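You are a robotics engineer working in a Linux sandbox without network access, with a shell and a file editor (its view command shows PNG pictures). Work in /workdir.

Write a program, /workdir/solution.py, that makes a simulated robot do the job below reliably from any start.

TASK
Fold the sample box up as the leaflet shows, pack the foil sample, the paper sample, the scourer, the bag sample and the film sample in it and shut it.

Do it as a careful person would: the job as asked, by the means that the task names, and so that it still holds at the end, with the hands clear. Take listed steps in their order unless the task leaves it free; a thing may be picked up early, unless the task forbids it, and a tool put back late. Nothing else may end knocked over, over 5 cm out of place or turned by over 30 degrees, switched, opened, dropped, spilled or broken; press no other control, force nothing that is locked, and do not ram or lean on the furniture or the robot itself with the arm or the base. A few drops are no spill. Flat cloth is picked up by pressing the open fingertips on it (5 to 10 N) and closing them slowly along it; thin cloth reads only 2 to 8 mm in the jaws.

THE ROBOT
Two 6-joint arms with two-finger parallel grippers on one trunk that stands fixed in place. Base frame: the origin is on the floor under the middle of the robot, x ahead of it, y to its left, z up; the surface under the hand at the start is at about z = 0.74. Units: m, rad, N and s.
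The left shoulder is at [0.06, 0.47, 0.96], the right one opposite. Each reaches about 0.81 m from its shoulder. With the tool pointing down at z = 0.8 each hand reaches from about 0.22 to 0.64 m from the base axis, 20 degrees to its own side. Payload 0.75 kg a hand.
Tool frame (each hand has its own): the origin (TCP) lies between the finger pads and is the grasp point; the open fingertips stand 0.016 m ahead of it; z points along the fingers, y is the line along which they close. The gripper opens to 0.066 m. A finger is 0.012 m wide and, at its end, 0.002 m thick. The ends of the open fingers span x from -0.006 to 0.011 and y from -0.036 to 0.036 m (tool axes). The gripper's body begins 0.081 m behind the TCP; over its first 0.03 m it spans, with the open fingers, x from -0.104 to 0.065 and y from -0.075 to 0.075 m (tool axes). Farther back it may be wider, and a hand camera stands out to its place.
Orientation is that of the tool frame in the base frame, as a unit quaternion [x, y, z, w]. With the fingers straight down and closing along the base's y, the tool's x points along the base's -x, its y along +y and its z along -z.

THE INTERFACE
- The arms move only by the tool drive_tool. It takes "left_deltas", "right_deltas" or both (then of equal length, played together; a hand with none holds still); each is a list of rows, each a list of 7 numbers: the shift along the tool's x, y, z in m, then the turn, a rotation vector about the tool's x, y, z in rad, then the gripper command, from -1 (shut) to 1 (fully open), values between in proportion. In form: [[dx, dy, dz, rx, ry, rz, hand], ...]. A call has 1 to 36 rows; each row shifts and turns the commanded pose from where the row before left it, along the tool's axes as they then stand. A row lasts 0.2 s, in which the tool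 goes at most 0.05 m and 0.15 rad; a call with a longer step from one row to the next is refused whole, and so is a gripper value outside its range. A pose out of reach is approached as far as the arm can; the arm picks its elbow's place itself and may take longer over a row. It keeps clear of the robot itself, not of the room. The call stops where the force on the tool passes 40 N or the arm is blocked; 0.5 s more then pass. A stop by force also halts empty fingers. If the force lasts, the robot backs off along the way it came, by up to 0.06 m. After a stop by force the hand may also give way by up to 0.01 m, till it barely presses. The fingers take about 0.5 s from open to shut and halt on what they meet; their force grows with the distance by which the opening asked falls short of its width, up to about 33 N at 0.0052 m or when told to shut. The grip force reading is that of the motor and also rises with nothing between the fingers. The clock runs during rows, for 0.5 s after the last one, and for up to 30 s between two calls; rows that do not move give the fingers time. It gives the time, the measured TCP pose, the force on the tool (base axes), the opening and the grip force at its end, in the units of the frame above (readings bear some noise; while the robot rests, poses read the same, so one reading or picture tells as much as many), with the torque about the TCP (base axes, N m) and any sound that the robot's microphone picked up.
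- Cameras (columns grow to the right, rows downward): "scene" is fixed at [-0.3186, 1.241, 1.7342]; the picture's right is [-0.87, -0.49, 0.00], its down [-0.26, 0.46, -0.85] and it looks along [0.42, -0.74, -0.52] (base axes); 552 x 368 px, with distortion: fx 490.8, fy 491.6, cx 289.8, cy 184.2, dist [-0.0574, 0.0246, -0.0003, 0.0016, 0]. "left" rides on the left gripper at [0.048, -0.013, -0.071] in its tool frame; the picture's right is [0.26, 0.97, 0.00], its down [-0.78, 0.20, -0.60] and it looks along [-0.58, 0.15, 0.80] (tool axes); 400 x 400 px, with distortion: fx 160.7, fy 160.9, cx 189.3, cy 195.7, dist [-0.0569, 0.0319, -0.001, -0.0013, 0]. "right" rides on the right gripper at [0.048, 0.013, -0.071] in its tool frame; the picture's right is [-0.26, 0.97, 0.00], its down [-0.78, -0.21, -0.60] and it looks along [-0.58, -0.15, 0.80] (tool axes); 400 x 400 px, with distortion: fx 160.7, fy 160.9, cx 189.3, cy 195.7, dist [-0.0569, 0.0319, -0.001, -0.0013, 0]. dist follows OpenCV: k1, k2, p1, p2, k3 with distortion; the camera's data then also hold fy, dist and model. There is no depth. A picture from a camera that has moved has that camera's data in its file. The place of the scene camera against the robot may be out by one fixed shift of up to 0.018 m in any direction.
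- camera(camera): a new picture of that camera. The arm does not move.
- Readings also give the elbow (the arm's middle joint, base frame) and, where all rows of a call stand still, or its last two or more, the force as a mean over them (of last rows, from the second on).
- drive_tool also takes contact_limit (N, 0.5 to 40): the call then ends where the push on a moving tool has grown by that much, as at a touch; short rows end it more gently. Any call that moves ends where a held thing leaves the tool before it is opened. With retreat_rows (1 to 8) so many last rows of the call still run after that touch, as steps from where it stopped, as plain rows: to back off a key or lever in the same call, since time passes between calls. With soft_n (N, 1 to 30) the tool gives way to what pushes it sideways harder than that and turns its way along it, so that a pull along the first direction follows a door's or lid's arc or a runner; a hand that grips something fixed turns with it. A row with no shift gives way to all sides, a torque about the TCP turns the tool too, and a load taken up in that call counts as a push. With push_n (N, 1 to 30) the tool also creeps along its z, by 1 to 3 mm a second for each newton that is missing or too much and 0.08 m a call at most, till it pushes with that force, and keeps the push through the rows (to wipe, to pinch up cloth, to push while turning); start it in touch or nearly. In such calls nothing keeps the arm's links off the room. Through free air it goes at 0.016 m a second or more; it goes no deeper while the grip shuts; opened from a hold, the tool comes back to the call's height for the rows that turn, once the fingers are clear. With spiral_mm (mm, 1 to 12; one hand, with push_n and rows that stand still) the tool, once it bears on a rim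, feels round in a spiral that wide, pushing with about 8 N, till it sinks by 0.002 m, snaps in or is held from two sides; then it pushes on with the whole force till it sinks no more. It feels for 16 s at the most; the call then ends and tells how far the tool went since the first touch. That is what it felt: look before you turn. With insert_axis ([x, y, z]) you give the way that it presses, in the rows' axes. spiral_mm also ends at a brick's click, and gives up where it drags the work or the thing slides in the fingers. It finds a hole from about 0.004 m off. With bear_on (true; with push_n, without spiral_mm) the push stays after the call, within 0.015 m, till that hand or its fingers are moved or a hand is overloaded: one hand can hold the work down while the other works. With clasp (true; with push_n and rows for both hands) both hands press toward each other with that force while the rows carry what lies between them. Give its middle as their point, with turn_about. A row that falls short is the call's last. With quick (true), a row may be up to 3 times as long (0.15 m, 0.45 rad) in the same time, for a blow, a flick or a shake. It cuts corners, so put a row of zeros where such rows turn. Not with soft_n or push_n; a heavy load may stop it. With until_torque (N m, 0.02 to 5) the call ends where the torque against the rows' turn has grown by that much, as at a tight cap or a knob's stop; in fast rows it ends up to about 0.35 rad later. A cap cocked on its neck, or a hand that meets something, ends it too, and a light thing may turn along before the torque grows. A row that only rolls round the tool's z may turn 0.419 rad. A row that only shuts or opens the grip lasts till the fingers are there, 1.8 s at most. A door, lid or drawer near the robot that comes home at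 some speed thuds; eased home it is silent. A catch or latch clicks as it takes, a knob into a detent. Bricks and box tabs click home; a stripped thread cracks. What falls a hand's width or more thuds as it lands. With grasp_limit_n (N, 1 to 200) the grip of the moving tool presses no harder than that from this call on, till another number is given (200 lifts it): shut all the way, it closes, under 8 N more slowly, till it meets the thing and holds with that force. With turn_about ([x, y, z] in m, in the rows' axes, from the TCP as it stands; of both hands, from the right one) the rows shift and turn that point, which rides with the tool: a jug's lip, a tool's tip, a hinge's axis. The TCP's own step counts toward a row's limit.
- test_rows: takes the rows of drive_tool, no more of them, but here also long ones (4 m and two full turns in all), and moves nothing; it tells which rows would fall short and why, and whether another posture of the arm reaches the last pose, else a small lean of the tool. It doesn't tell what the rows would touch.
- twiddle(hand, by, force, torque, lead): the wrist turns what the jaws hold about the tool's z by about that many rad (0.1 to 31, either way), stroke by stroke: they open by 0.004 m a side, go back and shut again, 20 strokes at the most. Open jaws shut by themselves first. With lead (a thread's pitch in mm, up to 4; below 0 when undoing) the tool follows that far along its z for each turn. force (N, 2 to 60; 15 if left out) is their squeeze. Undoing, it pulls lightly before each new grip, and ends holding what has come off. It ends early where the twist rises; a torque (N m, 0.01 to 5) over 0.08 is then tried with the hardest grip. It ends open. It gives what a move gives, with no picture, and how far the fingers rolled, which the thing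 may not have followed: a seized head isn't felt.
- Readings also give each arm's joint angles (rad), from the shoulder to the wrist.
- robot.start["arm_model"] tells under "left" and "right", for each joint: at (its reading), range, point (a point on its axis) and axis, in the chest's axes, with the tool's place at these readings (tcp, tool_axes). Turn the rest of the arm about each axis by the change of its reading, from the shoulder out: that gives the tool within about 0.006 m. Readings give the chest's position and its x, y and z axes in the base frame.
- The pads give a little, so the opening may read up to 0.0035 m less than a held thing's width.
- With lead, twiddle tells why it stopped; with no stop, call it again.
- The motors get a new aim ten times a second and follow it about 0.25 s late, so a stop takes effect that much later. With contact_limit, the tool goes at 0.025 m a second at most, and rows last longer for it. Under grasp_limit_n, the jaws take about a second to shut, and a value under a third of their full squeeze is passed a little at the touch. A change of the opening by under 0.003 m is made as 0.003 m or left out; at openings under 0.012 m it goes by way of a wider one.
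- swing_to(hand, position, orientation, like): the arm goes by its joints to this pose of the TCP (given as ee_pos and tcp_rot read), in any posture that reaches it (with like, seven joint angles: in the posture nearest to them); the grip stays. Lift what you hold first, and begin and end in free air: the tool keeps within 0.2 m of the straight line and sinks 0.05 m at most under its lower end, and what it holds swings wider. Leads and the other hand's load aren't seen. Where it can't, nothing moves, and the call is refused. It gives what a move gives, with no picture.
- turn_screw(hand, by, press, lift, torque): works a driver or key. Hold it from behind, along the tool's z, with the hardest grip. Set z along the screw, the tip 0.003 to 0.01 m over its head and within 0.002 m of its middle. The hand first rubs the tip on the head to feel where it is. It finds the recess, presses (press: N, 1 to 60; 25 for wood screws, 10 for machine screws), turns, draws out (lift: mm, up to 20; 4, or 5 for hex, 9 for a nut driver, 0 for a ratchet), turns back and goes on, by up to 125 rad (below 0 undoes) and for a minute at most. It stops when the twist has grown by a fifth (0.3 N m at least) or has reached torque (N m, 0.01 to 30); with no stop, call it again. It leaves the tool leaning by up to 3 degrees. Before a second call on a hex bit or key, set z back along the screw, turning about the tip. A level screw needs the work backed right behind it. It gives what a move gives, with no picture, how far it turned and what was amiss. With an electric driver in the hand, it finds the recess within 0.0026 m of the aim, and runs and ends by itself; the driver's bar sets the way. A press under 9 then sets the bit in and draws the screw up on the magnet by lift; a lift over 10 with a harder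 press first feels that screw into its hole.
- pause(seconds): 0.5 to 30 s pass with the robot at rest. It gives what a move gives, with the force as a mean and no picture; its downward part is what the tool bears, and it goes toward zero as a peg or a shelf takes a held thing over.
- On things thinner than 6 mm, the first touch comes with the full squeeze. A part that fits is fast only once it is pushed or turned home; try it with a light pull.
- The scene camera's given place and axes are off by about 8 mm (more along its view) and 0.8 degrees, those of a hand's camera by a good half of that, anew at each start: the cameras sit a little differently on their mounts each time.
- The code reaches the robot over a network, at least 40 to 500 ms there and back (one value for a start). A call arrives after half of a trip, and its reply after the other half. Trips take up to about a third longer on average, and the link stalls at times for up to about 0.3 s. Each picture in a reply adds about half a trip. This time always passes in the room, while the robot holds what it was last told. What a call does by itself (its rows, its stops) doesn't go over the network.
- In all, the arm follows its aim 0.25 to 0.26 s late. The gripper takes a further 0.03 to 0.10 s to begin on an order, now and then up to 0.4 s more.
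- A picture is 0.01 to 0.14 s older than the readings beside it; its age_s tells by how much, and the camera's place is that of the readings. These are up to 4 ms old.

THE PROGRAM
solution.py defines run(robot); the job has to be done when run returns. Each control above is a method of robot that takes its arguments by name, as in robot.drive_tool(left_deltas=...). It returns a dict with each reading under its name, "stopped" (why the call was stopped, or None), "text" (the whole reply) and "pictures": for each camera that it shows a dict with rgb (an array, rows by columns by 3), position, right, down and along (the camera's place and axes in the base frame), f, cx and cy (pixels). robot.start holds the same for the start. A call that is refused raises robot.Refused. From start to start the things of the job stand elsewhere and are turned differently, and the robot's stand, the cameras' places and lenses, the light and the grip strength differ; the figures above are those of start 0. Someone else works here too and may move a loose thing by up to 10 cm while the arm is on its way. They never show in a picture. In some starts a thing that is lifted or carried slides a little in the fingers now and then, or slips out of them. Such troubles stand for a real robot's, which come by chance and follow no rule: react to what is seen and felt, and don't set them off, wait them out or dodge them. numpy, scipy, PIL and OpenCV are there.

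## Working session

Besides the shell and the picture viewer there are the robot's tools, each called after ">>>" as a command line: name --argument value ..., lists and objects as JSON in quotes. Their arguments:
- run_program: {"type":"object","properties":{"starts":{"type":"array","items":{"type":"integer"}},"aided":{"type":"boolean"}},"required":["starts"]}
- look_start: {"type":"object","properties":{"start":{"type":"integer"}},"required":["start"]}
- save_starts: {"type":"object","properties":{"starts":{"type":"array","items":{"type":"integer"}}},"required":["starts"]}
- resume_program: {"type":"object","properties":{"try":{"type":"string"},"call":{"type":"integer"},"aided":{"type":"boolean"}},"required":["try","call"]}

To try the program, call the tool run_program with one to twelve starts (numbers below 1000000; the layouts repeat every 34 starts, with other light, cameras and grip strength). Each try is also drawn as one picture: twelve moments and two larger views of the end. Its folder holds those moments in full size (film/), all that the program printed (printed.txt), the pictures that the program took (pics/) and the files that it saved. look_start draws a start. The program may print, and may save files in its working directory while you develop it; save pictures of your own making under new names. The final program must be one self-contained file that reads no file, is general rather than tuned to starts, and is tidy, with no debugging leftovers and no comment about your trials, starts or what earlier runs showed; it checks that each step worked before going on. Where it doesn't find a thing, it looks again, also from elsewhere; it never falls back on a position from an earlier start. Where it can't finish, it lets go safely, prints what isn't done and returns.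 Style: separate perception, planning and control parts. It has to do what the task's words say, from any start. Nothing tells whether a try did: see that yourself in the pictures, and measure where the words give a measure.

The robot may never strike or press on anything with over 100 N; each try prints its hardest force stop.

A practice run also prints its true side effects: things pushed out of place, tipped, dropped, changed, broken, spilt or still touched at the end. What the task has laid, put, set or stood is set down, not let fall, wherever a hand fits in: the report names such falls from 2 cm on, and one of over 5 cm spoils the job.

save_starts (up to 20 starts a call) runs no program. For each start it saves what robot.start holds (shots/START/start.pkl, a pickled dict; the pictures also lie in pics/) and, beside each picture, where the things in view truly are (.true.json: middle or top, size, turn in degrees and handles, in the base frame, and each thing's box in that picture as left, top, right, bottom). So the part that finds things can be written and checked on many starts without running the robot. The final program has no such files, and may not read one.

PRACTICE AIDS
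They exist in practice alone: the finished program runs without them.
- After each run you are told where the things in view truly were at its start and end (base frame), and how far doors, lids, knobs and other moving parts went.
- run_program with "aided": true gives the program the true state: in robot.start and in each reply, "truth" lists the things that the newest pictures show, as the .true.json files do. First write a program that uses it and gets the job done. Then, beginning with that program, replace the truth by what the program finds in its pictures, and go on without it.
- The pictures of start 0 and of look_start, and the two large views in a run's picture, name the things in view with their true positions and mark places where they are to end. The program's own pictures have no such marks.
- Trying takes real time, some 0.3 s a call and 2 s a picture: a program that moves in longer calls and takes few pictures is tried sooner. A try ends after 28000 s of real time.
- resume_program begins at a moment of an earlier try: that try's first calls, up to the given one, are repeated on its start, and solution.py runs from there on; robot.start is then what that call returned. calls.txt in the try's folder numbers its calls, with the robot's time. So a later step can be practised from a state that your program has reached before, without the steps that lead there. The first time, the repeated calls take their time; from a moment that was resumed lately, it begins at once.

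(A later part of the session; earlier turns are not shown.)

View /workdir/runs/094_start44/film.png

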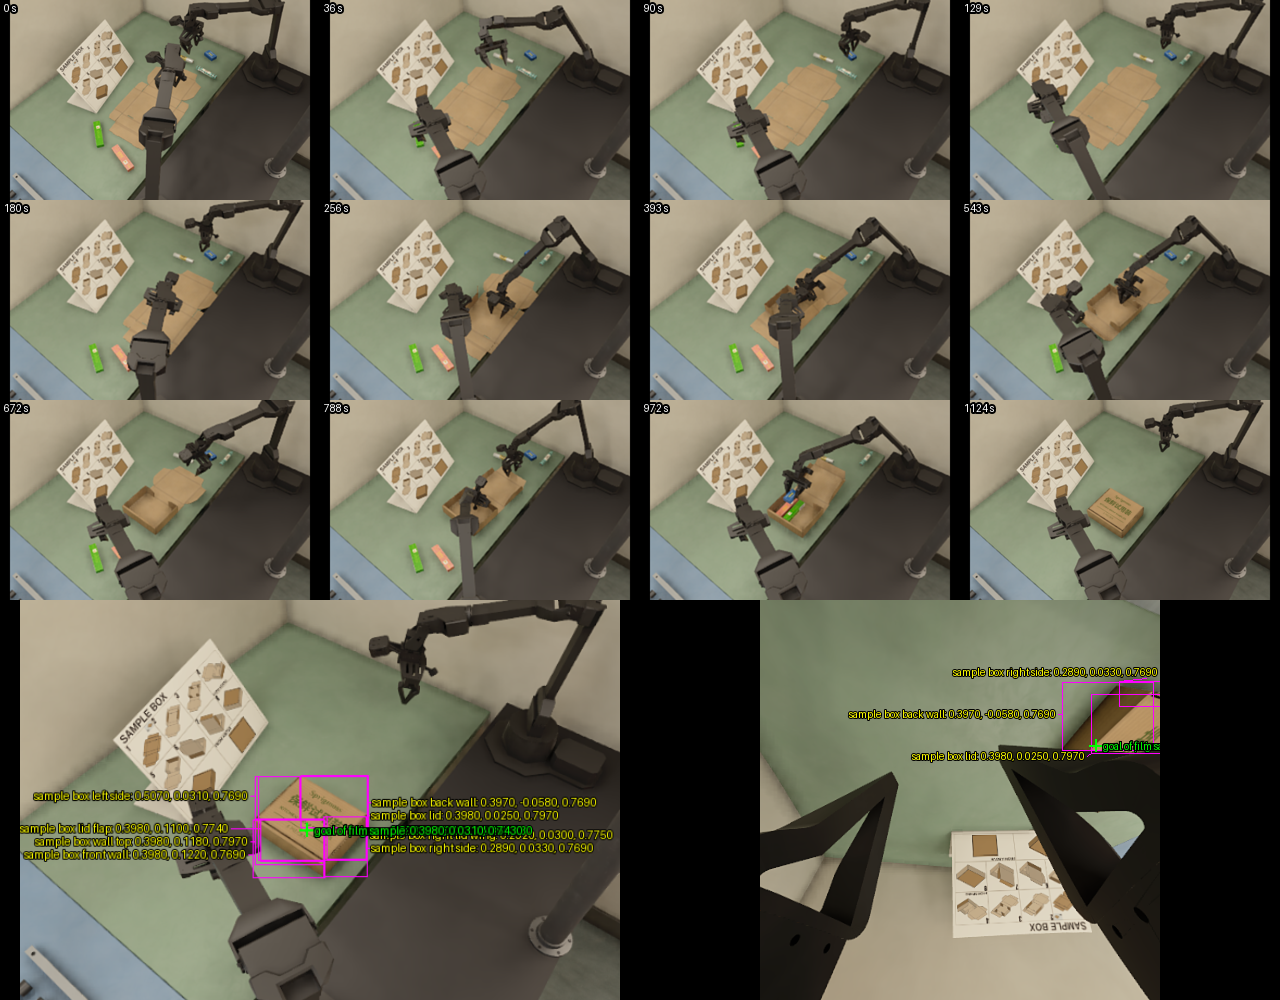

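```bash
cd /workdir; wc -l src/*.py; cat src/f_job.py
```

```text
  120 src/a_geometry.py
  214 src/b_models.py
  276 src/c_perception.py
  197 src/d_planning.py
  204 src/e_control.py
  397 src/e_moves.py
   34 src/e_moves2.py
  423 src/f_job.py
   81 src/z_dev.py
 1946 total
# ======================================================================================================
# The job
# ======================================================================================================

# The box is worked on at three places, each within reach of both hands: near the robot for its far side,
# further out for the other creases, and in between for packing.
FAR_STATION, MAIN_STATION, PACK_STATION = np.array([(335, 25, 0), (420, 30, -3), (390, 30, 0)], float)
PARKED = {"left": frame(aim(-30, 10), (360, 330, 980)), "right": frame(aim(30, 10), (360, -330, 980))}

# Tool poses (x, y, height, azimuth, lean, spin) over the flat blank that differ enough to show each joint's error.
CALIBRATION_POSES = {
    "left": [(370, 80, 270, 0, 0, 0), (300, -60, 200, -90, 30, 180), (360, 230, 300, -60, 60, -165),
             (460, 220, 140, -90, 45, -150), (310, 110, 170, -135, 60, -165), (310, 60, 200, -150, 60, -15),
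             (390, 160, 110, -120, 60, 0), (320, 220, 110, -75, 30, 30), (440, 30, 170, 0, 60, 135),
             (460, 70, 110, -15, 45, 180)],
    "right": [(370, -80, 270, 0, 0, 0), (340, -90, 300, 150, 60, 180), (410, -250, 140, 90, 60, -135),
              (340, -250, 140, 45, 15, 90), (300, 10, 140, 90, 45, 90), (380, -230, 110, 90, 60, 105),
              (320, -10, 110, 120, 60, 15), (450, -150, 170, 150, 15, -15), (400, -60, 170, -30, 45, 165),
              (460, -190, 300, 0, 45, -105)]}

# Views for finding samples (x, y, azimuth, lean): first the usual ones, then those for when one is missing.
SURVEYS = {"left": ([(450, 240, 90, 5), (450, 400, 90, 15)], [(580, 310, 45, 25), (330, 310, 90, 10), (420, 90, -45, 15)]),
           "right": ([(450, -310, -90, 5), (450, -450, -90, 15), (450, -590, -90, 35)],
                     [(580, -420, -60, 25), (330, -420, -90, 15), (420, -170, 45, 10), (400, -40, 45, 20)])}
SURVEY_AREAS = {"left": (220, 790, -60, 520), "right": (220, 790, -700, 120)}

# Views of the box, one from over the part of interest and one from across the box: the share of that part's x
# and the distance along y from it at which the view is aimed, and the tool's distance, azimuth, lean and spin.
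BOX_VIEWS = {"left": [(0.4, 30, 255, -40, 18, 35), (-0.35, 20, 235, -90, 30, 0)],
             "right": [(0.4, -30, 255, 40, 18, -35), (-0.35, -20, 235, 90, 30, 0)]}

SidePlan = namedtuple("SidePlan", "station flip lift_at top sweep_at lean front_hold back_hold")
SIDE_PLANS = {
    "far": SidePlan(FAR_STATION, 1, 62, 39, 55, -20, Hold((-32, -47), 90, 27, 0, 24, 50), Hold((-30, 45), -90, 33, 0, 14, 50)),
    "near": SidePlan(MAIN_STATION, -1, -55, 36, -50, 10, Hold((12, -55), 70, 30, 180, 25, 4), Hold((24, 25), -65, 32, -90, 16, 4))}
FRONT_HOLD = Hold((0, -55), 90, 28, 180, 20, 4)
LID_HOLD = Hold((10, -120), -85, 46, 0, 24, 2)
EAR_GRIPS = {"far front ear": (1, -12), "far back ear": (-1, 12), "near front ear": (-1, 10), "near back ear": (1, -5)}
FLOOR_HOLD = Hold((0, -10), -90, 28, 180, 20, 2)
LIFTED = 10.5               # a panel raised by this angle has room for a finger under its edge


class Job:
    """The steps of the job, each repeated until a look shows that it has worked."""

    def __init__(self, robot):
        link = Link(robot)
        self.arms = {hand: Arm(hand, link) for hand in HANDS}
        self.left, self.right = self.arms.values()
        self.roles = dict.fromkeys(HANDS, "working")      # or "parked", or the Hold that it keeps
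        self.table_hues = dict.fromkeys(HANDS)
        self.surveys = {}
        self.box = Box((400, 10, 0))
        self.lying = {}                                   # places of the samples on the table
        self.packed = {}                                  # poses, in the box frame, of those in the box
        self.latched = False

    def steps(self):
        yield "find the blank and calibrate the arms", self.calibrate_arms
        yield "find the samples", self.find_samples
        yield "clear a space to work in", self.clear_space
        for end in ENDS:
            yield f"place the blank for its {end} side", lambda end=end: self.place_box(SIDE_PLANS[end].station)
            yield f"fold up the {end} side", lambda end=end: self.fold_side(end)
            yield f"fold in the {end} ears", lambda end=end: self.fold_ears(end)
        yield "raise the front wall", self.raise_front_wall
        yield "roll the inner wall over and latch it", self.latch_inner_wall
        yield "place the box for its lid", lambda: self.place_box(MAIN_STATION)
        yield "crease the lid's wings and flap", self.fold_wings_and_flap
        yield "raise the back wall", self.raise_back_wall
        yield "place the box for packing", lambda: self.place_box(PACK_STATION)
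        for kind in KINDS:
            yield f"pack the {kind.name}", lambda kind=kind: self.pack(kind)
        yield "shut the lid", self.shut

    def until(self, done, action, tries=4, loose=None):
        """Repeats an action until it has had its effect. After a mishap the hands back off and look afresh."""
        reason = "it did not take"
        for _ in range(tries):
            if done():
                return
            try:
                action()
            except Trouble as trouble:
                reason = str(trouble)
                print("Backing off:", reason)
                self.back_off()
                if loose is not None:
                    self.overview(loose)
        if not done():
            raise Trouble(reason)

    # ---- who does what

    def other(self, arm):
        return self.right if arm is self.left else self.left

    def free(self, arm):
        """Ends an arm's hold, if it has one, so that it can work."""
        if isinstance(self.roles[arm.hand], Hold):
            arm.rise(100)
        self.roles[arm.hand] = "working"
        return arm

    def park(self, arm):
        if self.roles[arm.hand] != "parked":
            self.free(arm).swing(PARKED[arm.hand])
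            self.roles[arm.hand] = "parked"

    def alone(self, arm):
        """An arm, with the other one out of its way."""
        self.park(self.other(arm))
        return self.free(arm)

    def helped(self, arm, hold):
        """An arm, with the other one holding the box down for it."""
        helper = self.other(arm)
        if self.roles[helper.hand] != hold:
            self.park(arm)
            hold_down(self.free(helper), self.box, hold)
            self.roles[helper.hand] = hold
        return self.free(arm)

    def back_off(self):
        """Lets go of the card and takes both hands up and away."""
        for arm in self.arms.values():
            if self.roles[arm.hand] != "parked":
                self.roles[arm.hand], arm.carrying = "working", False
                arm.restart()
                arm.stay(gap=min(OPEN, arm.gap + 14), wait=2)
                arm.rise(max(5.0, TABLE + 150 - arm.goal[2, 3]))
        for arm in self.arms.values():
            self.park(arm)

    # ---- looking

    def view(self, arm):
        return arm.photograph(self.table_hues[arm.hand])[0]

    def box_views(self, arm, panels):
        """Views of the box that favour these panels."""
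        middles = [apply(inverse(self.box.pose) @ pose, [*PANELS[name].outline.mean(0), 0])
                   for name, pose in zip(PANELS, self.box.frames()) if name in panels]
        x, y, _ = np.mean(middles or [(0, -60 * arm.sign, 0)], 0)
        views = []
        for share, offset, height, *orientation in BOX_VIEWS[arm.hand]:
            arm.swing(self.box.pose @ view_pose((share * x, 0.7 * y + offset, 0), aim(*orientation), height))
            views.append(self.view(arm))
        return views

    def update_box(self, views, loose):
        box, _ = track_box(views, self.box, loose)
        if box_agreement(views, box) < 0.85:
            searched, _ = track_box(views, search_box(views, self.box, 120, 30), loose)
            box = max(box, searched, key=lambda box: box_agreement(views, box))
            if box_agreement(views, box) < 0.7:
                raise Trouble("the box does not look as it should")
        ears = [name for name in loose if name.endswith(" ear") and box.angles[name] > -15 and loose[name][1] > 90]
        self.box = box.changed(angles={ear: angle_by_contrast(views, box, ear, -15, 110) for ear in ears})

    def look(self, arm, loose=None, expected=None):
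        """Measures the box's place, and the creases in `loose` within their ranges."""
        self.box = self.box.changed(angles=expected)
        self.update_box(self.box_views(arm, loose or {}), loose or {})

    def overview(self, loose):
        views = [view for arm in self.arms.values() for view in self.box_views(self.alone(arm), loose)]
        self.update_box(views, loose)

    def calibrate_arms(self):
        """Finds each arm's errors from views of the flat blank. If that is moved meanwhile, the views are retaken."""
        for _ in range(3):
            shots, misfits = [], []
            for hand, poses in CALIBRATION_POSES.items():
                arm, found = self.alone(self.arms[hand]), False
                for x, y, height, *orientation in poses:
                    try:
                        arm.swing(frame(aim(*orientation), (x, y, TABLE + height)))
                    except Trouble:
                        continue
                    if arm.gap < OPEN - 3:
                        arm.stay(gap=OPEN, wait=2)
                    view, q = arm.photograph(self.table_hues[hand])
                    guess = self.box if found else search_box([view], self.box, 130, 42)
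                    edges = match_blank(view, guess)
                    if edges is not None:
                        self.table_hues[hand], found = view.table_hue, True
                        shots.append((arm, q, view, edges))
                        self.box, misfits = calibrate(shots, guess)
            good = [shot for shot, misfit in zip(shots, misfits) if misfit < 1]
            if all(sum(shot[0] is arm for shot in good) >= 7 for arm in self.arms.values()):
                self.box, _ = calibrate(good, self.box)
                return
            for arm in self.arms.values():
                arm.errors = np.zeros(18)
        raise Trouble("the views of the blank do not agree")

    def survey(self, arm, spots):
        views = []
        for x, y, *orientation in spots:
            arm.swing(view_pose((x, y, TABLE), aim(*orientation), 270))
            views.append(self.view(arm))
        return views

    def seek(self, kinds):
        """Looks over one side of the table for these samples, from more places if one is missing."""
        arm, views = self.alone(self.arms[kinds[0].hand]), []
        for spots in SURVEYS[arm.hand]:
            views += self.survey(arm, spots)
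            if arm is self.right:
                arm.barriers = [LEAFLET, wall_obstacle(find_wall(views))]
            found = {kind: find_sample(views, kind, SURVEY_AREAS[arm.hand]) for kind in kinds}
            if all(place is not None for place in found.values()):
                self.surveys[arm.hand] = views
                self.lying.update({kind.name: place for kind, place in found.items()})
                return
        raise Trouble("cannot find the " + " or the ".join(kind.name for kind in kinds if found[kind] is None))

    def find_samples(self):
        for hand in reversed(HANDS):
            kinds = [kind for kind in KINDS if kind.hand == hand]
            self.until(lambda: kinds[0].name in self.lying, lambda: self.seek(kinds), 2)

    def spot(self, arm, kind):
        """Looks for a sample from where the hand is. Tells whether it still lies about where it did."""
        known = self.lying[kind.name]
        place = find_sample([self.view(arm)], kind, known[[0, 0, 1, 1]] + [-120, 120, -120, 120])
        if place is None:
            self.seek([kind])
            return False
        place[2] = known[2] + wrap(place[2] - known[2], 180)
        self.lying[kind.name] = place
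        return np.linalg.norm(place[:2] - known[:2]) < 15 and abs(place[2] - known[2]) < 12

    # ---- carrying samples

    def sample_obstacles(self, without):
        return [sample_obstacle(kind, kind.pose(self.lying[kind.name]) if kind.name in self.lying
                                else self.box.pose @ self.packed[kind.name]) for kind in KINDS if kind is not without]

    def plan(self, kind, targets, rough):
        arm = self.arms[kind.hand]
        obstacles = FURNITURE + arm.barriers + box_obstacles(self.box) + self.sample_obstacles(kind)
        return plan_carry(arm, kind, kind.pose(self.lying[kind.name]), targets, obstacles, rough)

    def carry(self, kind, plan, height):
        """Takes a sample to the plan's target. Tells whether it did; if the sample has moved, it doesn't."""
        arm = self.alone(self.arms[kind.hand])

        def take():
            return kind.pose(self.lying[kind.name]) @ plan.grip.take

        arm.opening = opening_for(kind)
        arm.glide(above(arm, take(), 150))
        if not self.spot(arm, kind):
            return False
        arm.move(above(arm, take(), 42))
        if not self.spot(arm, kind):
            return False
        pick_up(arm, kind, take(), height)
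        self.view(arm)
        arm.glide(above(arm, plan.target @ plan.grip.held, height))
        self.view(arm)
        set_down(arm, kind, plan.target @ plan.grip.held)
        return True

    def set_aside(self, kind, barred):
        """Moves a sample to a free place within easy reach."""
        arm = self.arms[kind.hand]
        places = parking_places(arm, kind, self.lying[kind.name], self.sample_obstacles(kind), barred,
                                lambda points: shows_bare_table(self.surveys[kind.hand], points))
        plan = self.plan(kind, [kind.pose(place) for place in places], True)
        if plan is None:
            raise Trouble(f"there is no way to take the {kind.name}")
        if self.carry(kind, plan, 45):
            self.lying[kind.name] = np.r_[plan.target[:2, 3], bearing(plan.target[:2, 0])]
            self.spot(arm, kind)

    def clear_space(self):
        barred = keep_out([self.box.place, FAR_STATION, MAIN_STATION])
        for kind in reversed(KINDS):
            self.until(lambda: clearances(footprint(kind, self.lying[kind.name]), barred).min() > 0,
                       lambda: self.set_aside(kind, barred), 5)

    def pack(self, kind):
        def action():
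            arm = self.alone(self.arms[kind.hand])
            x, y, base = kind.slot
            targets = [self.box.pose @ frame(rot("z", yaw), (x, y, base + kind.height / 2)) for yaw in (90, -90)]
            plan = self.plan(kind, targets, False)
            if plan is None:
                self.set_aside(kind, keep_out([self.box.place] * 2))
            elif self.carry(kind, plan, 95 if arm is self.left else 145):
                self.view(arm)
                self.packed[kind.name] = inverse(self.box.pose) @ plan.target
                del self.lying[kind.name]

        self.until(lambda: kind.name in self.packed, action, 6)

    # ---- folding

    def place_box(self, station):
        def easy_spot(arm, spots):
            def poses(spot):
                return [fingertip_at(on_table(*place), (*spot, CARD), DOWN) for place in (self.box.place, station)]

            return min(spots, key=lambda spot: max(max(arm.stretch(pose) - 535, abs(pose[0, 3] - 385) - 95, 0)
                                                   for pose in poses(spot)) + (abs(spot[0]) - 2 * abs(spot[1])) / 20)

        def action():
            if self.latched:
                shift_box(self.alone(self.left), self.box, station)
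            else:
                rows = {self.left: range(45, 166, 15), self.right: range(-270, -179, 15)}
                drag(self.box, station, {self.free(arm): easy_spot(arm, itertools.product(range(-60, 61, 20), ys))
                                         for arm, ys in rows.items()})
            self.box = self.box.changed(station)
            self.look(self.alone(self.left))

        self.look(self.alone(self.left))
        self.until(lambda: (np.abs(self.box.place - station) < [10, 14, 4]).all(), action, 6, {})

    def raise_edge(self, arm, name, along, flip, top, inset=None):
        """Lifts a flat panel's edge far enough for a finger to get under it, squeezing harder if it slips."""
        def action():
            squeeze, aside = next(variants)
            lift(self.alone(arm), self.box, name, along + aside, flip, top, squeeze, inset)
            self.look(arm, loose, {name: 15})

        loose, variants = {name: (0, 44)}, iter([(9, 0), (12, 0), (14, -10), (16, 10), (11, -5), (18, 5)])
        self.until(lambda: self.box.angles[name] > LIFTED, action, 6, loose)

    def fold_side(self, end):
        def action():
            overfold(self.helped(self.left, plan.front_hold), self.right, self.box, side, plan.sweep_at, plan.flip, 163, plan.lean)
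            self.look(self.left, loose, {side: 86, **dict.fromkeys(ears, -25)})

        plan, side, ears = SIDE_PLANS[end], f"{end} side", [f"{end} front ear", f"{end} back ear"]
        loose = {side: (0, 110), **dict.fromkeys(ears, (-60, 20))}
        self.raise_edge(self.left, side, plan.lift_at, plan.flip, plan.top)
        self.until(lambda: self.box.angles[side] > 80, action, loose=loose)

    def fold_ears(self, end):
        plan = SIDE_PLANS[end]
        for arm, ear, hold in ((self.left, f"{end} front ear", plan.front_hold), (self.right, f"{end} back ear", plan.back_hold)):
            def action():
                if self.box.angles[ear] < 58:
                    twist_ear(self.helped(arm, hold), self.box, ear)
                nip_ear(self.helped(arm, hold), self.box, ear, *EAR_GRIPS[ear])
                self.look(arm, loose, {ear: 90})

            loose = {ear: (-60, 110), f"{end} side": (60, 110)}
            self.until(lambda: self.box.angles[ear] > 84, action, loose=loose)

    def raise_front_wall(self):
        def turn():
            turn_inner_wall(self.helped(self.left, FRONT_HOLD), self.box)
            self.look(self.left, {"inner wall": (0, 90)}, {"inner wall": 57})

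        def hoist():
            hoist_front_wall(self.helped(self.left, FRONT_HOLD), self.box)
            self.look(self.left, loose, {"front wall": 20})

        loose = {"front wall": (0, 50), "inner wall": (0, 90)}
        self.raise_edge(self.left, "inner wall", 0, 1, 45, inset=5)
        self.until(lambda: front_slope(self.box) > 42, turn, loose=loose)
        self.until(lambda: self.box.angles["front wall"] > 14, hoist, loose=loose)

    def latch_inner_wall(self):
        def action():
            roll_front_wall(self.helped(self.left, FRONT_HOLD), self.box)
            self.latched = latch_front_wall(self.left, self.free(self.right), self.box)
            if self.latched:
                self.look(self.alone(self.left), {}, dict.fromkeys(square, 90))
            else:
                self.look(self.alone(self.left), loose, {"front wall": 54, "wall top": 36, "inner wall": 72})

        square = ["front wall", "wall top", "inner wall", "far side", "near side", "far front ear", "near front ear"]
        loose = {"front wall": (10, 90), "inner wall": (50, 110)}
        self.until(lambda: self.latched, action, 3, loose)

    def fold_wings_and_flap(self):
        def fold(name, least, move):
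            def action():
                move(self.helped(self.right, LID_HOLD))
                self.look(self.right, loose, {name: least + 12})

            loose = {name: (0, 120)}
            self.until(lambda: self.box.angles[name] > least, action, loose=loose)

        for name, along in (("near wing", 245), ("far wing", -245), ("flap", 0)):
            self.raise_edge(self.right, name, along, -1, 33)
        fold("near wing", 80, lambda arm: overfold(arm, self.left, self.box, "near wing", 225, -1, 175))
        fold("far wing", 80, lambda arm: overfold(arm, self.left, self.box, "far wing", -225, 1, 175))
        fold("flap", 44, lambda arm: crease_flap(arm, self.box))

    def raise_back_wall(self):
        def action():
            hoist_back_wall(self.helped(self.right, FLOOR_HOLD), self.box)
            self.look(self.right, {"back wall": (0, 44)}, {"back wall": 18})

        self.until(lambda: self.box.angles["back wall"] > 14, action, loose={"back wall": (0, 60)})

    def shut(self):
        self.look(self.alone(self.right))
        self.park(self.right)
        shut_lid(self.free(self.left), self.free(self.right), self.box)
        self.look(self.alone(self.right), {"lid": (30, 94)}, {"back wall": 89, "lid": 91, "flap": 88, "far wing": 90, "near wing": 90})
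        self.park(self.right)


def run(robot):
    job = Job(robot)
    steps = list(job.steps())
    for number, (name, step) in enumerate(steps):
        try:
            step()
        except Trouble as trouble:
            print(f"Could not {name}: {trouble}.")
            print("Not done:", "; ".join(name for name, _ in steps[number:]))
            job.back_off()
            return
    print("The box is folded, packed and shut.")
```

```bash
cd /workdir; cat src/e_moves.py
```

```text
# ------------------------------------------------------------------------------------------------------
# Moves on the box
# ------------------------------------------------------------------------------------------------------

Hold = namedtuple("Hold", "spot azimuth lean spin force gap")
ROLL_AT = -55               # where along the front wall it is pinched: at one tab, with room to press over the other


def hold_down(arm, box, hold):
    """Presses the fingertips on the card so that the box stays put while the other hand works."""
    rotation = aim(hold.azimuth, hold.lean, hold.spin)
    high, low = (fingertip_at(box.pose, (*hold.spot, z), rotation, lowest_edge(rotation)) for z in (110, CARD))
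    arm.swing(high)
    arm.move(low, gap=hold.gap, step=25)
    arm.stay(press=hold.force)


def drag(box, place, spots, press=16):
    """Slides the box to a place with each arm's open fingertips pressed on its spot."""
    def at(part, spot, z=CARD):
        return fingertip_at(on_table(*(box.place + (place - box.place) * part)), (*spot, z), DOWN)

    for arm, spot in spots.items():
        arm.swing(at(0, spot, 90))
        arm.opening = OPEN
    move_together({arm: [at(0, spot)] for arm, spot in spots.items()})
    for arm in spots:
        arm.push = -press * UP
    move_together({arm: [arm.goal] for arm in spots})
    for arm, spot in spots.items():
        way = (at(1, spot) - at(0, spot))[:3, 3]
        arm.push += 0.35 * press * way / (np.linalg.norm(way) + 5)
    routes = {arm: [shift(*(arm.pose - arm.goal)[:2, 3]) @ at(part, spot) for part in (0.25, 0.5, 0.75, 1)]
              for arm, spot in spots.items()}
    move_together(routes, step=12, turn=0.04)
    for _ in range(2):
        lags = {arm: (route[-1] - arm.pose)[:2, 3] for arm, route in routes.items()}
        if max(np.linalg.norm(lag) for lag in lags.values()) > 4:
            move_together({arm: [shift(*np.clip(lag, -10, 10)) @ arm.goal] for arm, lag in lags.items()}, step=8)
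    for arm in spots:
        arm.restart()
    move_together({arm: [arm.goal, shift(z=2) @ arm.goal, shift(z=90) @ arm.goal] for arm in spots})


def lift(arm, box, name, along, flip, top, squeeze, inset=None):
    """Breaks the crease of a flat panel: one finger presses beside the crease, the other levers up the edge."""
    panel, width = PANELS[name], panel_width(name)
    wide = OPEN if inset is None else width + inset
    tight, edge = wide - 16, panel.hinge + width
    base = box.pose @ frame(rot("z", panel.outward))

    def beside(out, z):
        return straddle(base, 0, (edge + out, along, z), -6, wide, flip, 1)

    def at(z, tilt):
        return straddle(base, 0, (edge - wide + 1.5, along, z), tilt, wide - 2, flip, -1)

    arm.swing(above(arm, beside(5, 20), 75))
    arm.opening = wide
    arm.descend(*(beside(5, z) for z in (20, 8, 0)))
    arm.push, out = -3 * UP, 5
    for _ in range(4):
        short = arm.fingertip(base, flip)[0] - (edge - 1.5)
        if short > 1:
            out -= min(short + 1, 6)
            arm.move(beside(out, 0), step=3)
    edge = arm.fingertip(base, flip)[0] - 0.5
    arm.push = -(18 + squeeze / 2) * UP - squeeze / 2 * base[:3, 0]
    arm.follow([(at(CARD + 2, -4.5), wide), (at(CARD, -3), wide)])
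    arm.follow([(at(CARD, -2.5), tight)], wait=3, grasp_limit_n=0.65 * squeeze)
    for tilts in ([-2, -1.5, -1, -0.5, 0, 1, 2, 3.5, 5, 7.5, 10, 12.5, 15], range(18, 31, 3), range(33, top + 1, 3)):
        arm.follow([(at(CARD + 2 * sin(max(tilt, 0)), tilt), tight) for tilt in tilts], grasp_limit_n=squeeze)
        if arm.gap < tight + 2:
            break
    arm.follow([(at(z, tilts[-1]), gap) for z, gap in ((6, tight), (10, tight), (14, OPEN), (20, OPEN), (30, OPEN))], press=0)
    arm.move(at(90, 0))


class Scoop:
    """Poses for turning a panel over with the outer finger of the open hand, and the first part of that move."""

    def __init__(self, arm, box, name, along, flip, lean=0):
        self.arm, self.box, self.name, self.along, self.flip, self.lean = arm, box, name, along, flip, lean
        self.panel, self.width = PANELS[name], panel_width(name)

    def at(self, out, up, tilt=-5):
        point = (self.panel.hinge + out, self.along, up)
        return straddle(self.box.pose, self.panel.outward, point, tilt, OPEN, self.flip, 1, self.lean)

    def around(self, angle, radius):
        return self.at(radius * cos(angle), radius * sin(angle) + CARD / 2)

    def angle(self):
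        """The panel's angle, from where the finger is."""
        out, _, up = self.arm.fingertip(self.box.pose @ frame(rot("z", self.panel.outward)), self.flip)
        arm = np.array([out - self.panel.hinge, up - CARD / 2])
        return bearing(arm) + np.degrees(2.5 / np.linalg.norm(arm))

    def get_behind(self, height):
        self.arm.swing(self.at(self.width + 8, 90))
        self.arm.opening = OPEN
        self.arm.descend(self.at(self.width + 8, max(25, height + 15)), self.at(self.width + 8, height))

    def start(self):
        """Slides the finger under the raised edge and takes the panel up to 60 degrees."""
        now, width = self.box.angles[self.name], self.width
        low = np.clip(width * sin(0.6 * now) - 8, 2, 0.54 * width)
        self.get_behind(low)
        self.arm.move(*(self.at(width * cos(angle) - 5, np.clip(width * sin(angle) - 13, low, 0.54 * width))
                        for angle in (now, 25, 35, 45, 60) if angle >= now), step=8)
        self.arm.correct(0.6)


def overfold(arm, holder, box, name, along, flip, top, lean=0):
    """Turns a lifted panel far over, so that it springs back to about upright."""
    scoop, held_at = Scoop(arm, box, name, along, flip, lean), holder.pose
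    size = scoop.width / 55.4
    scoop.start()
    arm.move(*(scoop.at(out * size, up * size) for out, up in ((4, 44), (-17, 41), (-33, 30))), step=15)
    scoop.box = box.changed(box.place + np.r_[(holder.pose - held_at)[:2, 3], 0])
    for _ in range(4):
        if scoop.angle() < top - 2.5:
            arm.correct()
            arm.move(scoop.around(top - 3, 41 * size), step=10)
    arm.relax()
    arm.move(scoop.at(-22 * size, 42 * size), scoop.at(8, 44 * size), scoop.at(14, 95), step=25)


def crease_flap(arm, box, top=112):
    """Turns the lifted flap only just past upright: it has to keep its spring to hold the lid shut."""
    scoop = Scoop(arm, box, "flap", 0, -1)
    scoop.start()
    arm.move(scoop.at(2, 32), scoop.around(top - 4, 36), step=12)
    for _ in range(2):
        if scoop.angle() < top - 4:
            arm.correct()
            arm.move(arm.goal, step=10)
    arm.relax()
    arm.move(scoop.at(10, 40), scoop.at(34, 44), scoop.at(38, 95), step=25)


def ear_direction(name, angle):
    """The direction in which an ear of an upright side points."""
    return np.array([-ENDS[name.split()[0]] * sin(angle), np.sign(PANELS[name].outward) * cos(angle), 0])


def ear_root(name):
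    return np.array([ENDS[name.split()[0]] * 109, np.sign(PANELS[name].outward) * 85.6, 0])


def twist_ear(arm, box, name, top=145):
    """Pinches an ear from above and turns it inward, over the edge of the flat wall beside it."""
    now, depth, outward = box.angles[name], 39, np.sign(ear_root(name)) * [1, 0, 0]
    leaning = depth * cos(box.angles[PANELS[name].parent]) * outward
    clear = 6 * outward + 3 * UP        # tips the side outward, so that the ear's foot passes over the floor's edge

    def at(angle, z, flip, offset=0):
        along = ear_direction(name, max(angle, -5))
        x, fingers = flip * (cos(12) * along + sin(12) * UP), sin(12) * along - cos(12) * UP
        point = ear_root(name) + offset + 42 * ear_direction(name, angle) + z * UP
        return fingertip_at(box.pose, point, np.array([x, np.cross(fingers, x), fingers]).T)

    def room(flip):
        postures = [arm.joints_for(at(angle, depth, flip)) for angle in np.linspace(now, top, 20)]
        if any(q is None for q in postures):
            return -1
        return Linkage.LIMITS[1, 5] - np.abs(np.unwrap([q[5] for q in postures])).max()

    def turn(first, last):
        angles = np.linspace(first, last, int(abs(last - first) / 7.5) + 2)[1:]
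        arm.move(*(at(angle, depth, flip, clear) for angle in angles), turn=0.14)

    flip = max((1, -1), key=room)
    arm.swing(above(arm, at(now, 62, flip, leaning), 38))
    arm.opening = 40
    arm.descend(at(now, 62, flip, leaning), at(now, depth, flip, leaning))
    arm.stay(gap=0, wait=3, grasp_limit_n=30)
    if arm.gap < 1.2:
        raise Trouble(f"the jaws missed the {name}")
    arm.relax()
    turn(now, top)
    turn(top, 80)
    arm.stay(gap=30, wait=2)
    arm.move(at(80, 85, flip))


def nip_ear(arm, box, name, flip, lean, nip=8):
    """Leads a turned-in ear further round and nips it against its side, so that it springs back to square."""
    side, way = PANELS[name].parent, np.prod(np.sign(ear_root(name)[:2]))
    root = 109 + 45 * max(0.0, cos(box.angles[side]))

    def at(inner, outer, forward, z=39):
        """Pose and gap for the two pads' distances outward, and their distance forward, from the ear's crease."""
        point = (root + outer, way * (85.6 + forward), z)
        return straddle(box.pose, PANELS[side].outward, point, 0, outer - inner, flip, 1, lean), outer - inner

    over, arm.opening = at(-34, 12, 38, 64)
    arm.swing(above(arm, over, 25))
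    arm.descend(over, at(-34, 12, 38)[0])
    arm.follow([at(-35, 11, 28), at(-36, 10, 19), at(-38, 10, 10), at(-38, 10, 1), at(-36, 9, -8), at(-32, 7, -16)])
    arm.correct(0.4)
    arm.follow([at(-27, 5, -24), at(-21, 3, -30), at(-15, 1, -34), at(-nip - 3, 0, -36), at(-nip, 0, -36)], wait=2, grasp_limit_n=30)
    arm.relax()
    arm.follow([at(-20, -2, -30), at(-32, -3, -16), at(-38, -3, 0), at(-38, -3, 4, 60), at(-38, -3, 4, 80), at(-38, -3, 4, 100)])


def front_slope(box):
    """The inner wall's angle to the table."""
    return sum(box.angles[name] for name in ("front wall", "wall top", "inner wall"))


def turn_inner_wall(arm, box):
    """Turns the lifted inner wall over to beyond upright."""
    scoop, now = Scoop(arm, box, "inner wall", 0, 1), front_slope(box)
    width, at = scoop.width, scoop.at
    low = max(width * sin(now) - 11, 2)
    scoop.get_behind(low)
    arm.move(at(width * cos(now) - 8, low),
             *(at(width * cos(angle) - 10, max(low, width * sin(angle) - 9)) for angle in range(25, 66, 10) if angle > now),
             at(-2, 38, 5), at(-14, 35, 14), at(-24, 28, 14), step=8)
    arm.relax()
    arm.move(at(-10, 40, 5), at(20, 40), at(28, 95), step=25)


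def hoist_front_wall(arm, box, top=58):
    """Pinches the standing inner wall and pulls it up and over, which breaks the front wall's crease."""
    now, slope = box.angles["front wall"], front_slope(box)

    def at(wall, inner, out=32):
        y, z = np.array([89, CARD / 2]) + 62 * polar(wall) + out * polar(inner)
        return straddle(box.pose, 90, (y, 0, z), inner - 90, -1, 1, -1)

    arm.swing(shift(z=20) @ at(now, slope, 76))
    arm.move(at(now, slope, 76), at(now, slope, 38), gap=44)
    arm.correct()
    arm.follow([(at(now, slope), 0)], wait=5, grasp_limit_n=12)
    arm.move(*(at(wall, slope + 0.8 * (wall - now)) for wall in np.linspace(now, top, 6)[1:]), step=15)
    arm.follow([(at(top / 2, slope + top / 2 - now), gap) for gap in (0, OPEN)], wait=2)
    arm.move(at(0.4 * top, slope + 0.4 * top - now, 76))


def roll_front_wall(arm, box):
    """Stands the front wall up with one finger behind it, and shuts the jaws to roll the inner wall down inside."""
    now = box.angles["front wall"]

    def at(y, z, tilt=-12, gap=OPEN):
        return straddle(box.pose, 90, (y, ROLL_AT, z), tilt, gap, 1, 1)

    def behind(angle, press):
        y, z = np.array([89, CARD / 2]) + 63 * polar(angle) + CARD / 2 * polar(angle - 90)
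        return y - 11 * min(0.21, cos(angle) / sin(angle)) - press, max(z - 11, 2)

    def jaws(angle, height, crease=(89, 63.5), squeeze=0, out=0):
        span = np.array([90.5, height]) - (crease - 45 * polar(angle) + CARD / 2 * polar(angle + 90))
        gap = np.linalg.norm(span)
        return at(91.5 + out, height, min(bearing(span), 3), gap), max(gap - squeeze, 0)

    y, z = behind(now, -12)
    arm.swing(at(y + 18, 105))
    arm.move(at(y + 18, 95), at(y + 14, z + 30), at(y, z), gap=OPEN)
    arm.correct()
    arm.move(*(at(*behind(angle, press), tilt) for angle, press, tilt in
               ((now, 3, -12), (35, 5, -12), (48, 6, -16), (60, 7, -26), (72, 7, -38)) if angle >= now), step=8)
    for _ in range(3):
        arm.correct()
        arm.move(at(96, 53, -50), step=6)
        if arm.fingertip(box.pose, 1)[1] < 99:
            break
    arm.follow([jaws(angle, z, out=6) for angle, z in ((-38, 53), (-28, 51), (-18, 48), (-8, 43))], press=4, grasp_limit_n=60)
    for stations, press in (([jaws(0, 37, out=6), jaws(7, 32, out=5)], 8), ([jaws(14, 27, out=5), jaws(20, 23, out=4)], 11),
                            ([jaws(28, 17, (88, 63), out=3), jaws(35, 13, (87.5, 63), 0, 2)], 11),
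                            ([jaws(42, 13, (87, 62.5), 2, 2), jaws(50, 13, (86.5, 62), 3, 1)], 7)):
        arm.correct(0.4)
        arm.follow(stations, press=press, wait=1)
    arm.follow([jaws(57, 13, (86, 61.5), 4), jaws(65, 13, (85, 60.5), 5), jaws(72, 13, (84, 59.5), 6),
                jaws(80, 13, (83, 58), 8), jaws(90, 13, (82.3, 57), 10)], press=4, wait=4)


def latch_front_wall(pincher, presser, box):
    """With the rolled wall pinched by one hand, presses its top with the other. Tells whether the tabs clicked."""
    def top(z):
        return fingertip_at(box.pose, (-69, 94, z), aim(86, 80), TIP_EDGES[1])

    def clicks(squeeze, sway):
        pincher.follow([(box.pose @ shift(y=sway) @ inverse(box.pose) @ pinch, 0)], press=6, wait=3, grasp_limit_n=squeeze)
        for force in (14, 22, 28, 33):
            if not pincher.link.heard("click"):
                presser.follow([(top(60), 0)], press=force, wait=2)
        return pincher.link.heard("click")

    pinch = pincher.goal
    presser.swing(shift(-20, -50, 30) @ top(100))
    presser.opening = 0
    presser.descend(top(85), top(70), top(64))
    clicked = any(clicks(squeeze, sway) for squeeze, sway in ((5, 0), (3, -3), (9, 3), (4, 0)))
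    pincher.stay(gap=30, press=0, wait=3)
    presser.follow([(top(59), 0)], press=26 if clicked else 12, wait=2)
    if clicked:
        pincher.rise(100)
    else:
        pincher.follow([(straddle(box.pose, 90, (96, ROLL_AT, z), tilt, OPEN, 1, 1), OPEN)
                        for z, tilt in ((15, 0), (20, -12), (30, -25), (45, -38), (55, -50), (75, -50), (105, -35))])
    presser.follow([(top(80), 0)], press=0, wait=2)
    presser.move(shift(0, -50, 80) @ presser.goal)
    return clicked


def shift_box(arm, box, place):
    """Slides the box to a place by its latched front wall."""
    def at(place, z):
        return straddle(on_table(*place), 90, (85.6, 0, z), 0, -1, 1, -1)

    arm.swing(at(box.place, 120))
    arm.opening = 40
    arm.descend(at(box.place, 70), at(box.place, 38))
    arm.stay(gap=0, wait=5, grasp_limit_n=12)
    arm.move(at(place, 38), step=10, turn=0.04)
    arm.correct()
    arm.move(arm.goal)
    arm.stay(gap=40, wait=2)
    arm.relax()
    arm.rise(90)


def lid_point(angle, out, up=0.0):
    """y and z of a point on the lid, `out` from its crease, with the back wall raised first and then the lid turned."""
    return np.array([-89, CARD / 2]) + 55 * polar(180 - min(angle, 90)) + out * polar(180 - angle) + up * polar(90 - angle)


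def hoist_back_wall(arm, box, top=62):
    """Pinches the near wing and pulls the lid up by it, which breaks the back wall's crease."""
    now = box.angles["back wall"]

    def at(angle, up=28):
        return box.pose @ frame(aim(90, 15 + 11 * angle / top - angle, 180), (-104.4, *lid_point(angle, 52, up)))

    arm.swing(at(now, 110))
    arm.opening = 36
    arm.descend(at(now, 72), at(now, 50), at(now, 31))
    arm.correct()
    arm.follow([(at(now), 0)], wait=7, grasp_limit_n=12)
    for angles in np.split(np.linspace(now, top, 7)[1:], 2):
        arm.move(*map(at, angles), step=25)
        arm.correct(0.6)
    arm.relax()
    arm.move(at(0.68 * top), at(0.35 * top))
    arm.stay(gap=36, wait=2)
    arm.move(at(0.35 * top, 110))


def shut_lid(tucker, raiser, box):
    """One hand raises the lid from behind and lowers it; the other steadies the box, then tucks the flap in."""
    def lid(angle):
        y, z = lid_point(angle, np.interp(angle, [10, 40, 95], [138, 115, 60]), -CARD)
        gap = np.interp(angle, [40, 85], [0, OPEN])
        tilt = min(56, np.degrees(np.arccos(np.clip((y + 91.5) / 67, -1, 1)))) if angle > 90 else 56
        return straddle(box.pose, 90, (y, 0, z), tilt, gap, 1, 1), gap

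    def finger(y, z):
        return fingertip_at(box.pose, (0, y, z), aim(-85, 72))

    def flap(angle, out):
        return finger(*lid_point(155, 168) + out * polar(25 - angle) + 4 * polar(115 - angle))

    tucker.swing(finger(100, 110))
    tucker.opening = 0
    tucker.descend(finger(78, 85), finger(78, 72), finger(78, 63))
    tucker.follow([(finger(78, 62), 0)], press=12)

    first = box.angles["back wall"] - 8
    under = lid(first)[0]
    raiser.swing(shift(0, -90, 100) @ under)
    raiser.move(shift(0, -70, 20) @ under, under, gap=0)
    raiser.follow([lid(angle) for angle in np.linspace(first, 90, 17)[1:]])
    raiser.follow([lid(angle) for angle in range(95, 141, 5)])
    raiser.correct()
    raiser.follow([lid(angle) for angle in np.linspace(140, 155, 5)[1:]])

    tucker.follow([(finger(78, 64), 0)], press=0)
    tucker.move(finger(100, 72), finger(132, 84), finger(128, 125), flap(25, 36))
    tucker.correct()
    tucker.move(*(flap(angle, 31) for angle in (50, 65, 80, 92, 105)), step=10)
    tucker.correct(0.7)
    move_together({tucker: [finger(73, 90), finger(74, 80), finger(76, 71)],
                   raiser: [lid(angle)[0] for angle in (161, 166, 171)]}, step=6)
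    tucker.move(finger(110, 78))

    raiser.follow([lid(angle) for angle in (173, 176, 179)])
    raiser.follow([lid(180)], press=8, wait=2)
    raiser.follow([lid(178)], press=0)
    raiser.move(shift(0, -20, 70) @ lid(180)[0])
    raiser.move(shift(0, -90, 10) @ raiser.goal)
    tucker.descend(finger(78, 72), finger(78, 63))
    tucker.follow([(finger(78, 61), 0)], press=22, wait=2)
    tucker.rise(70)
```

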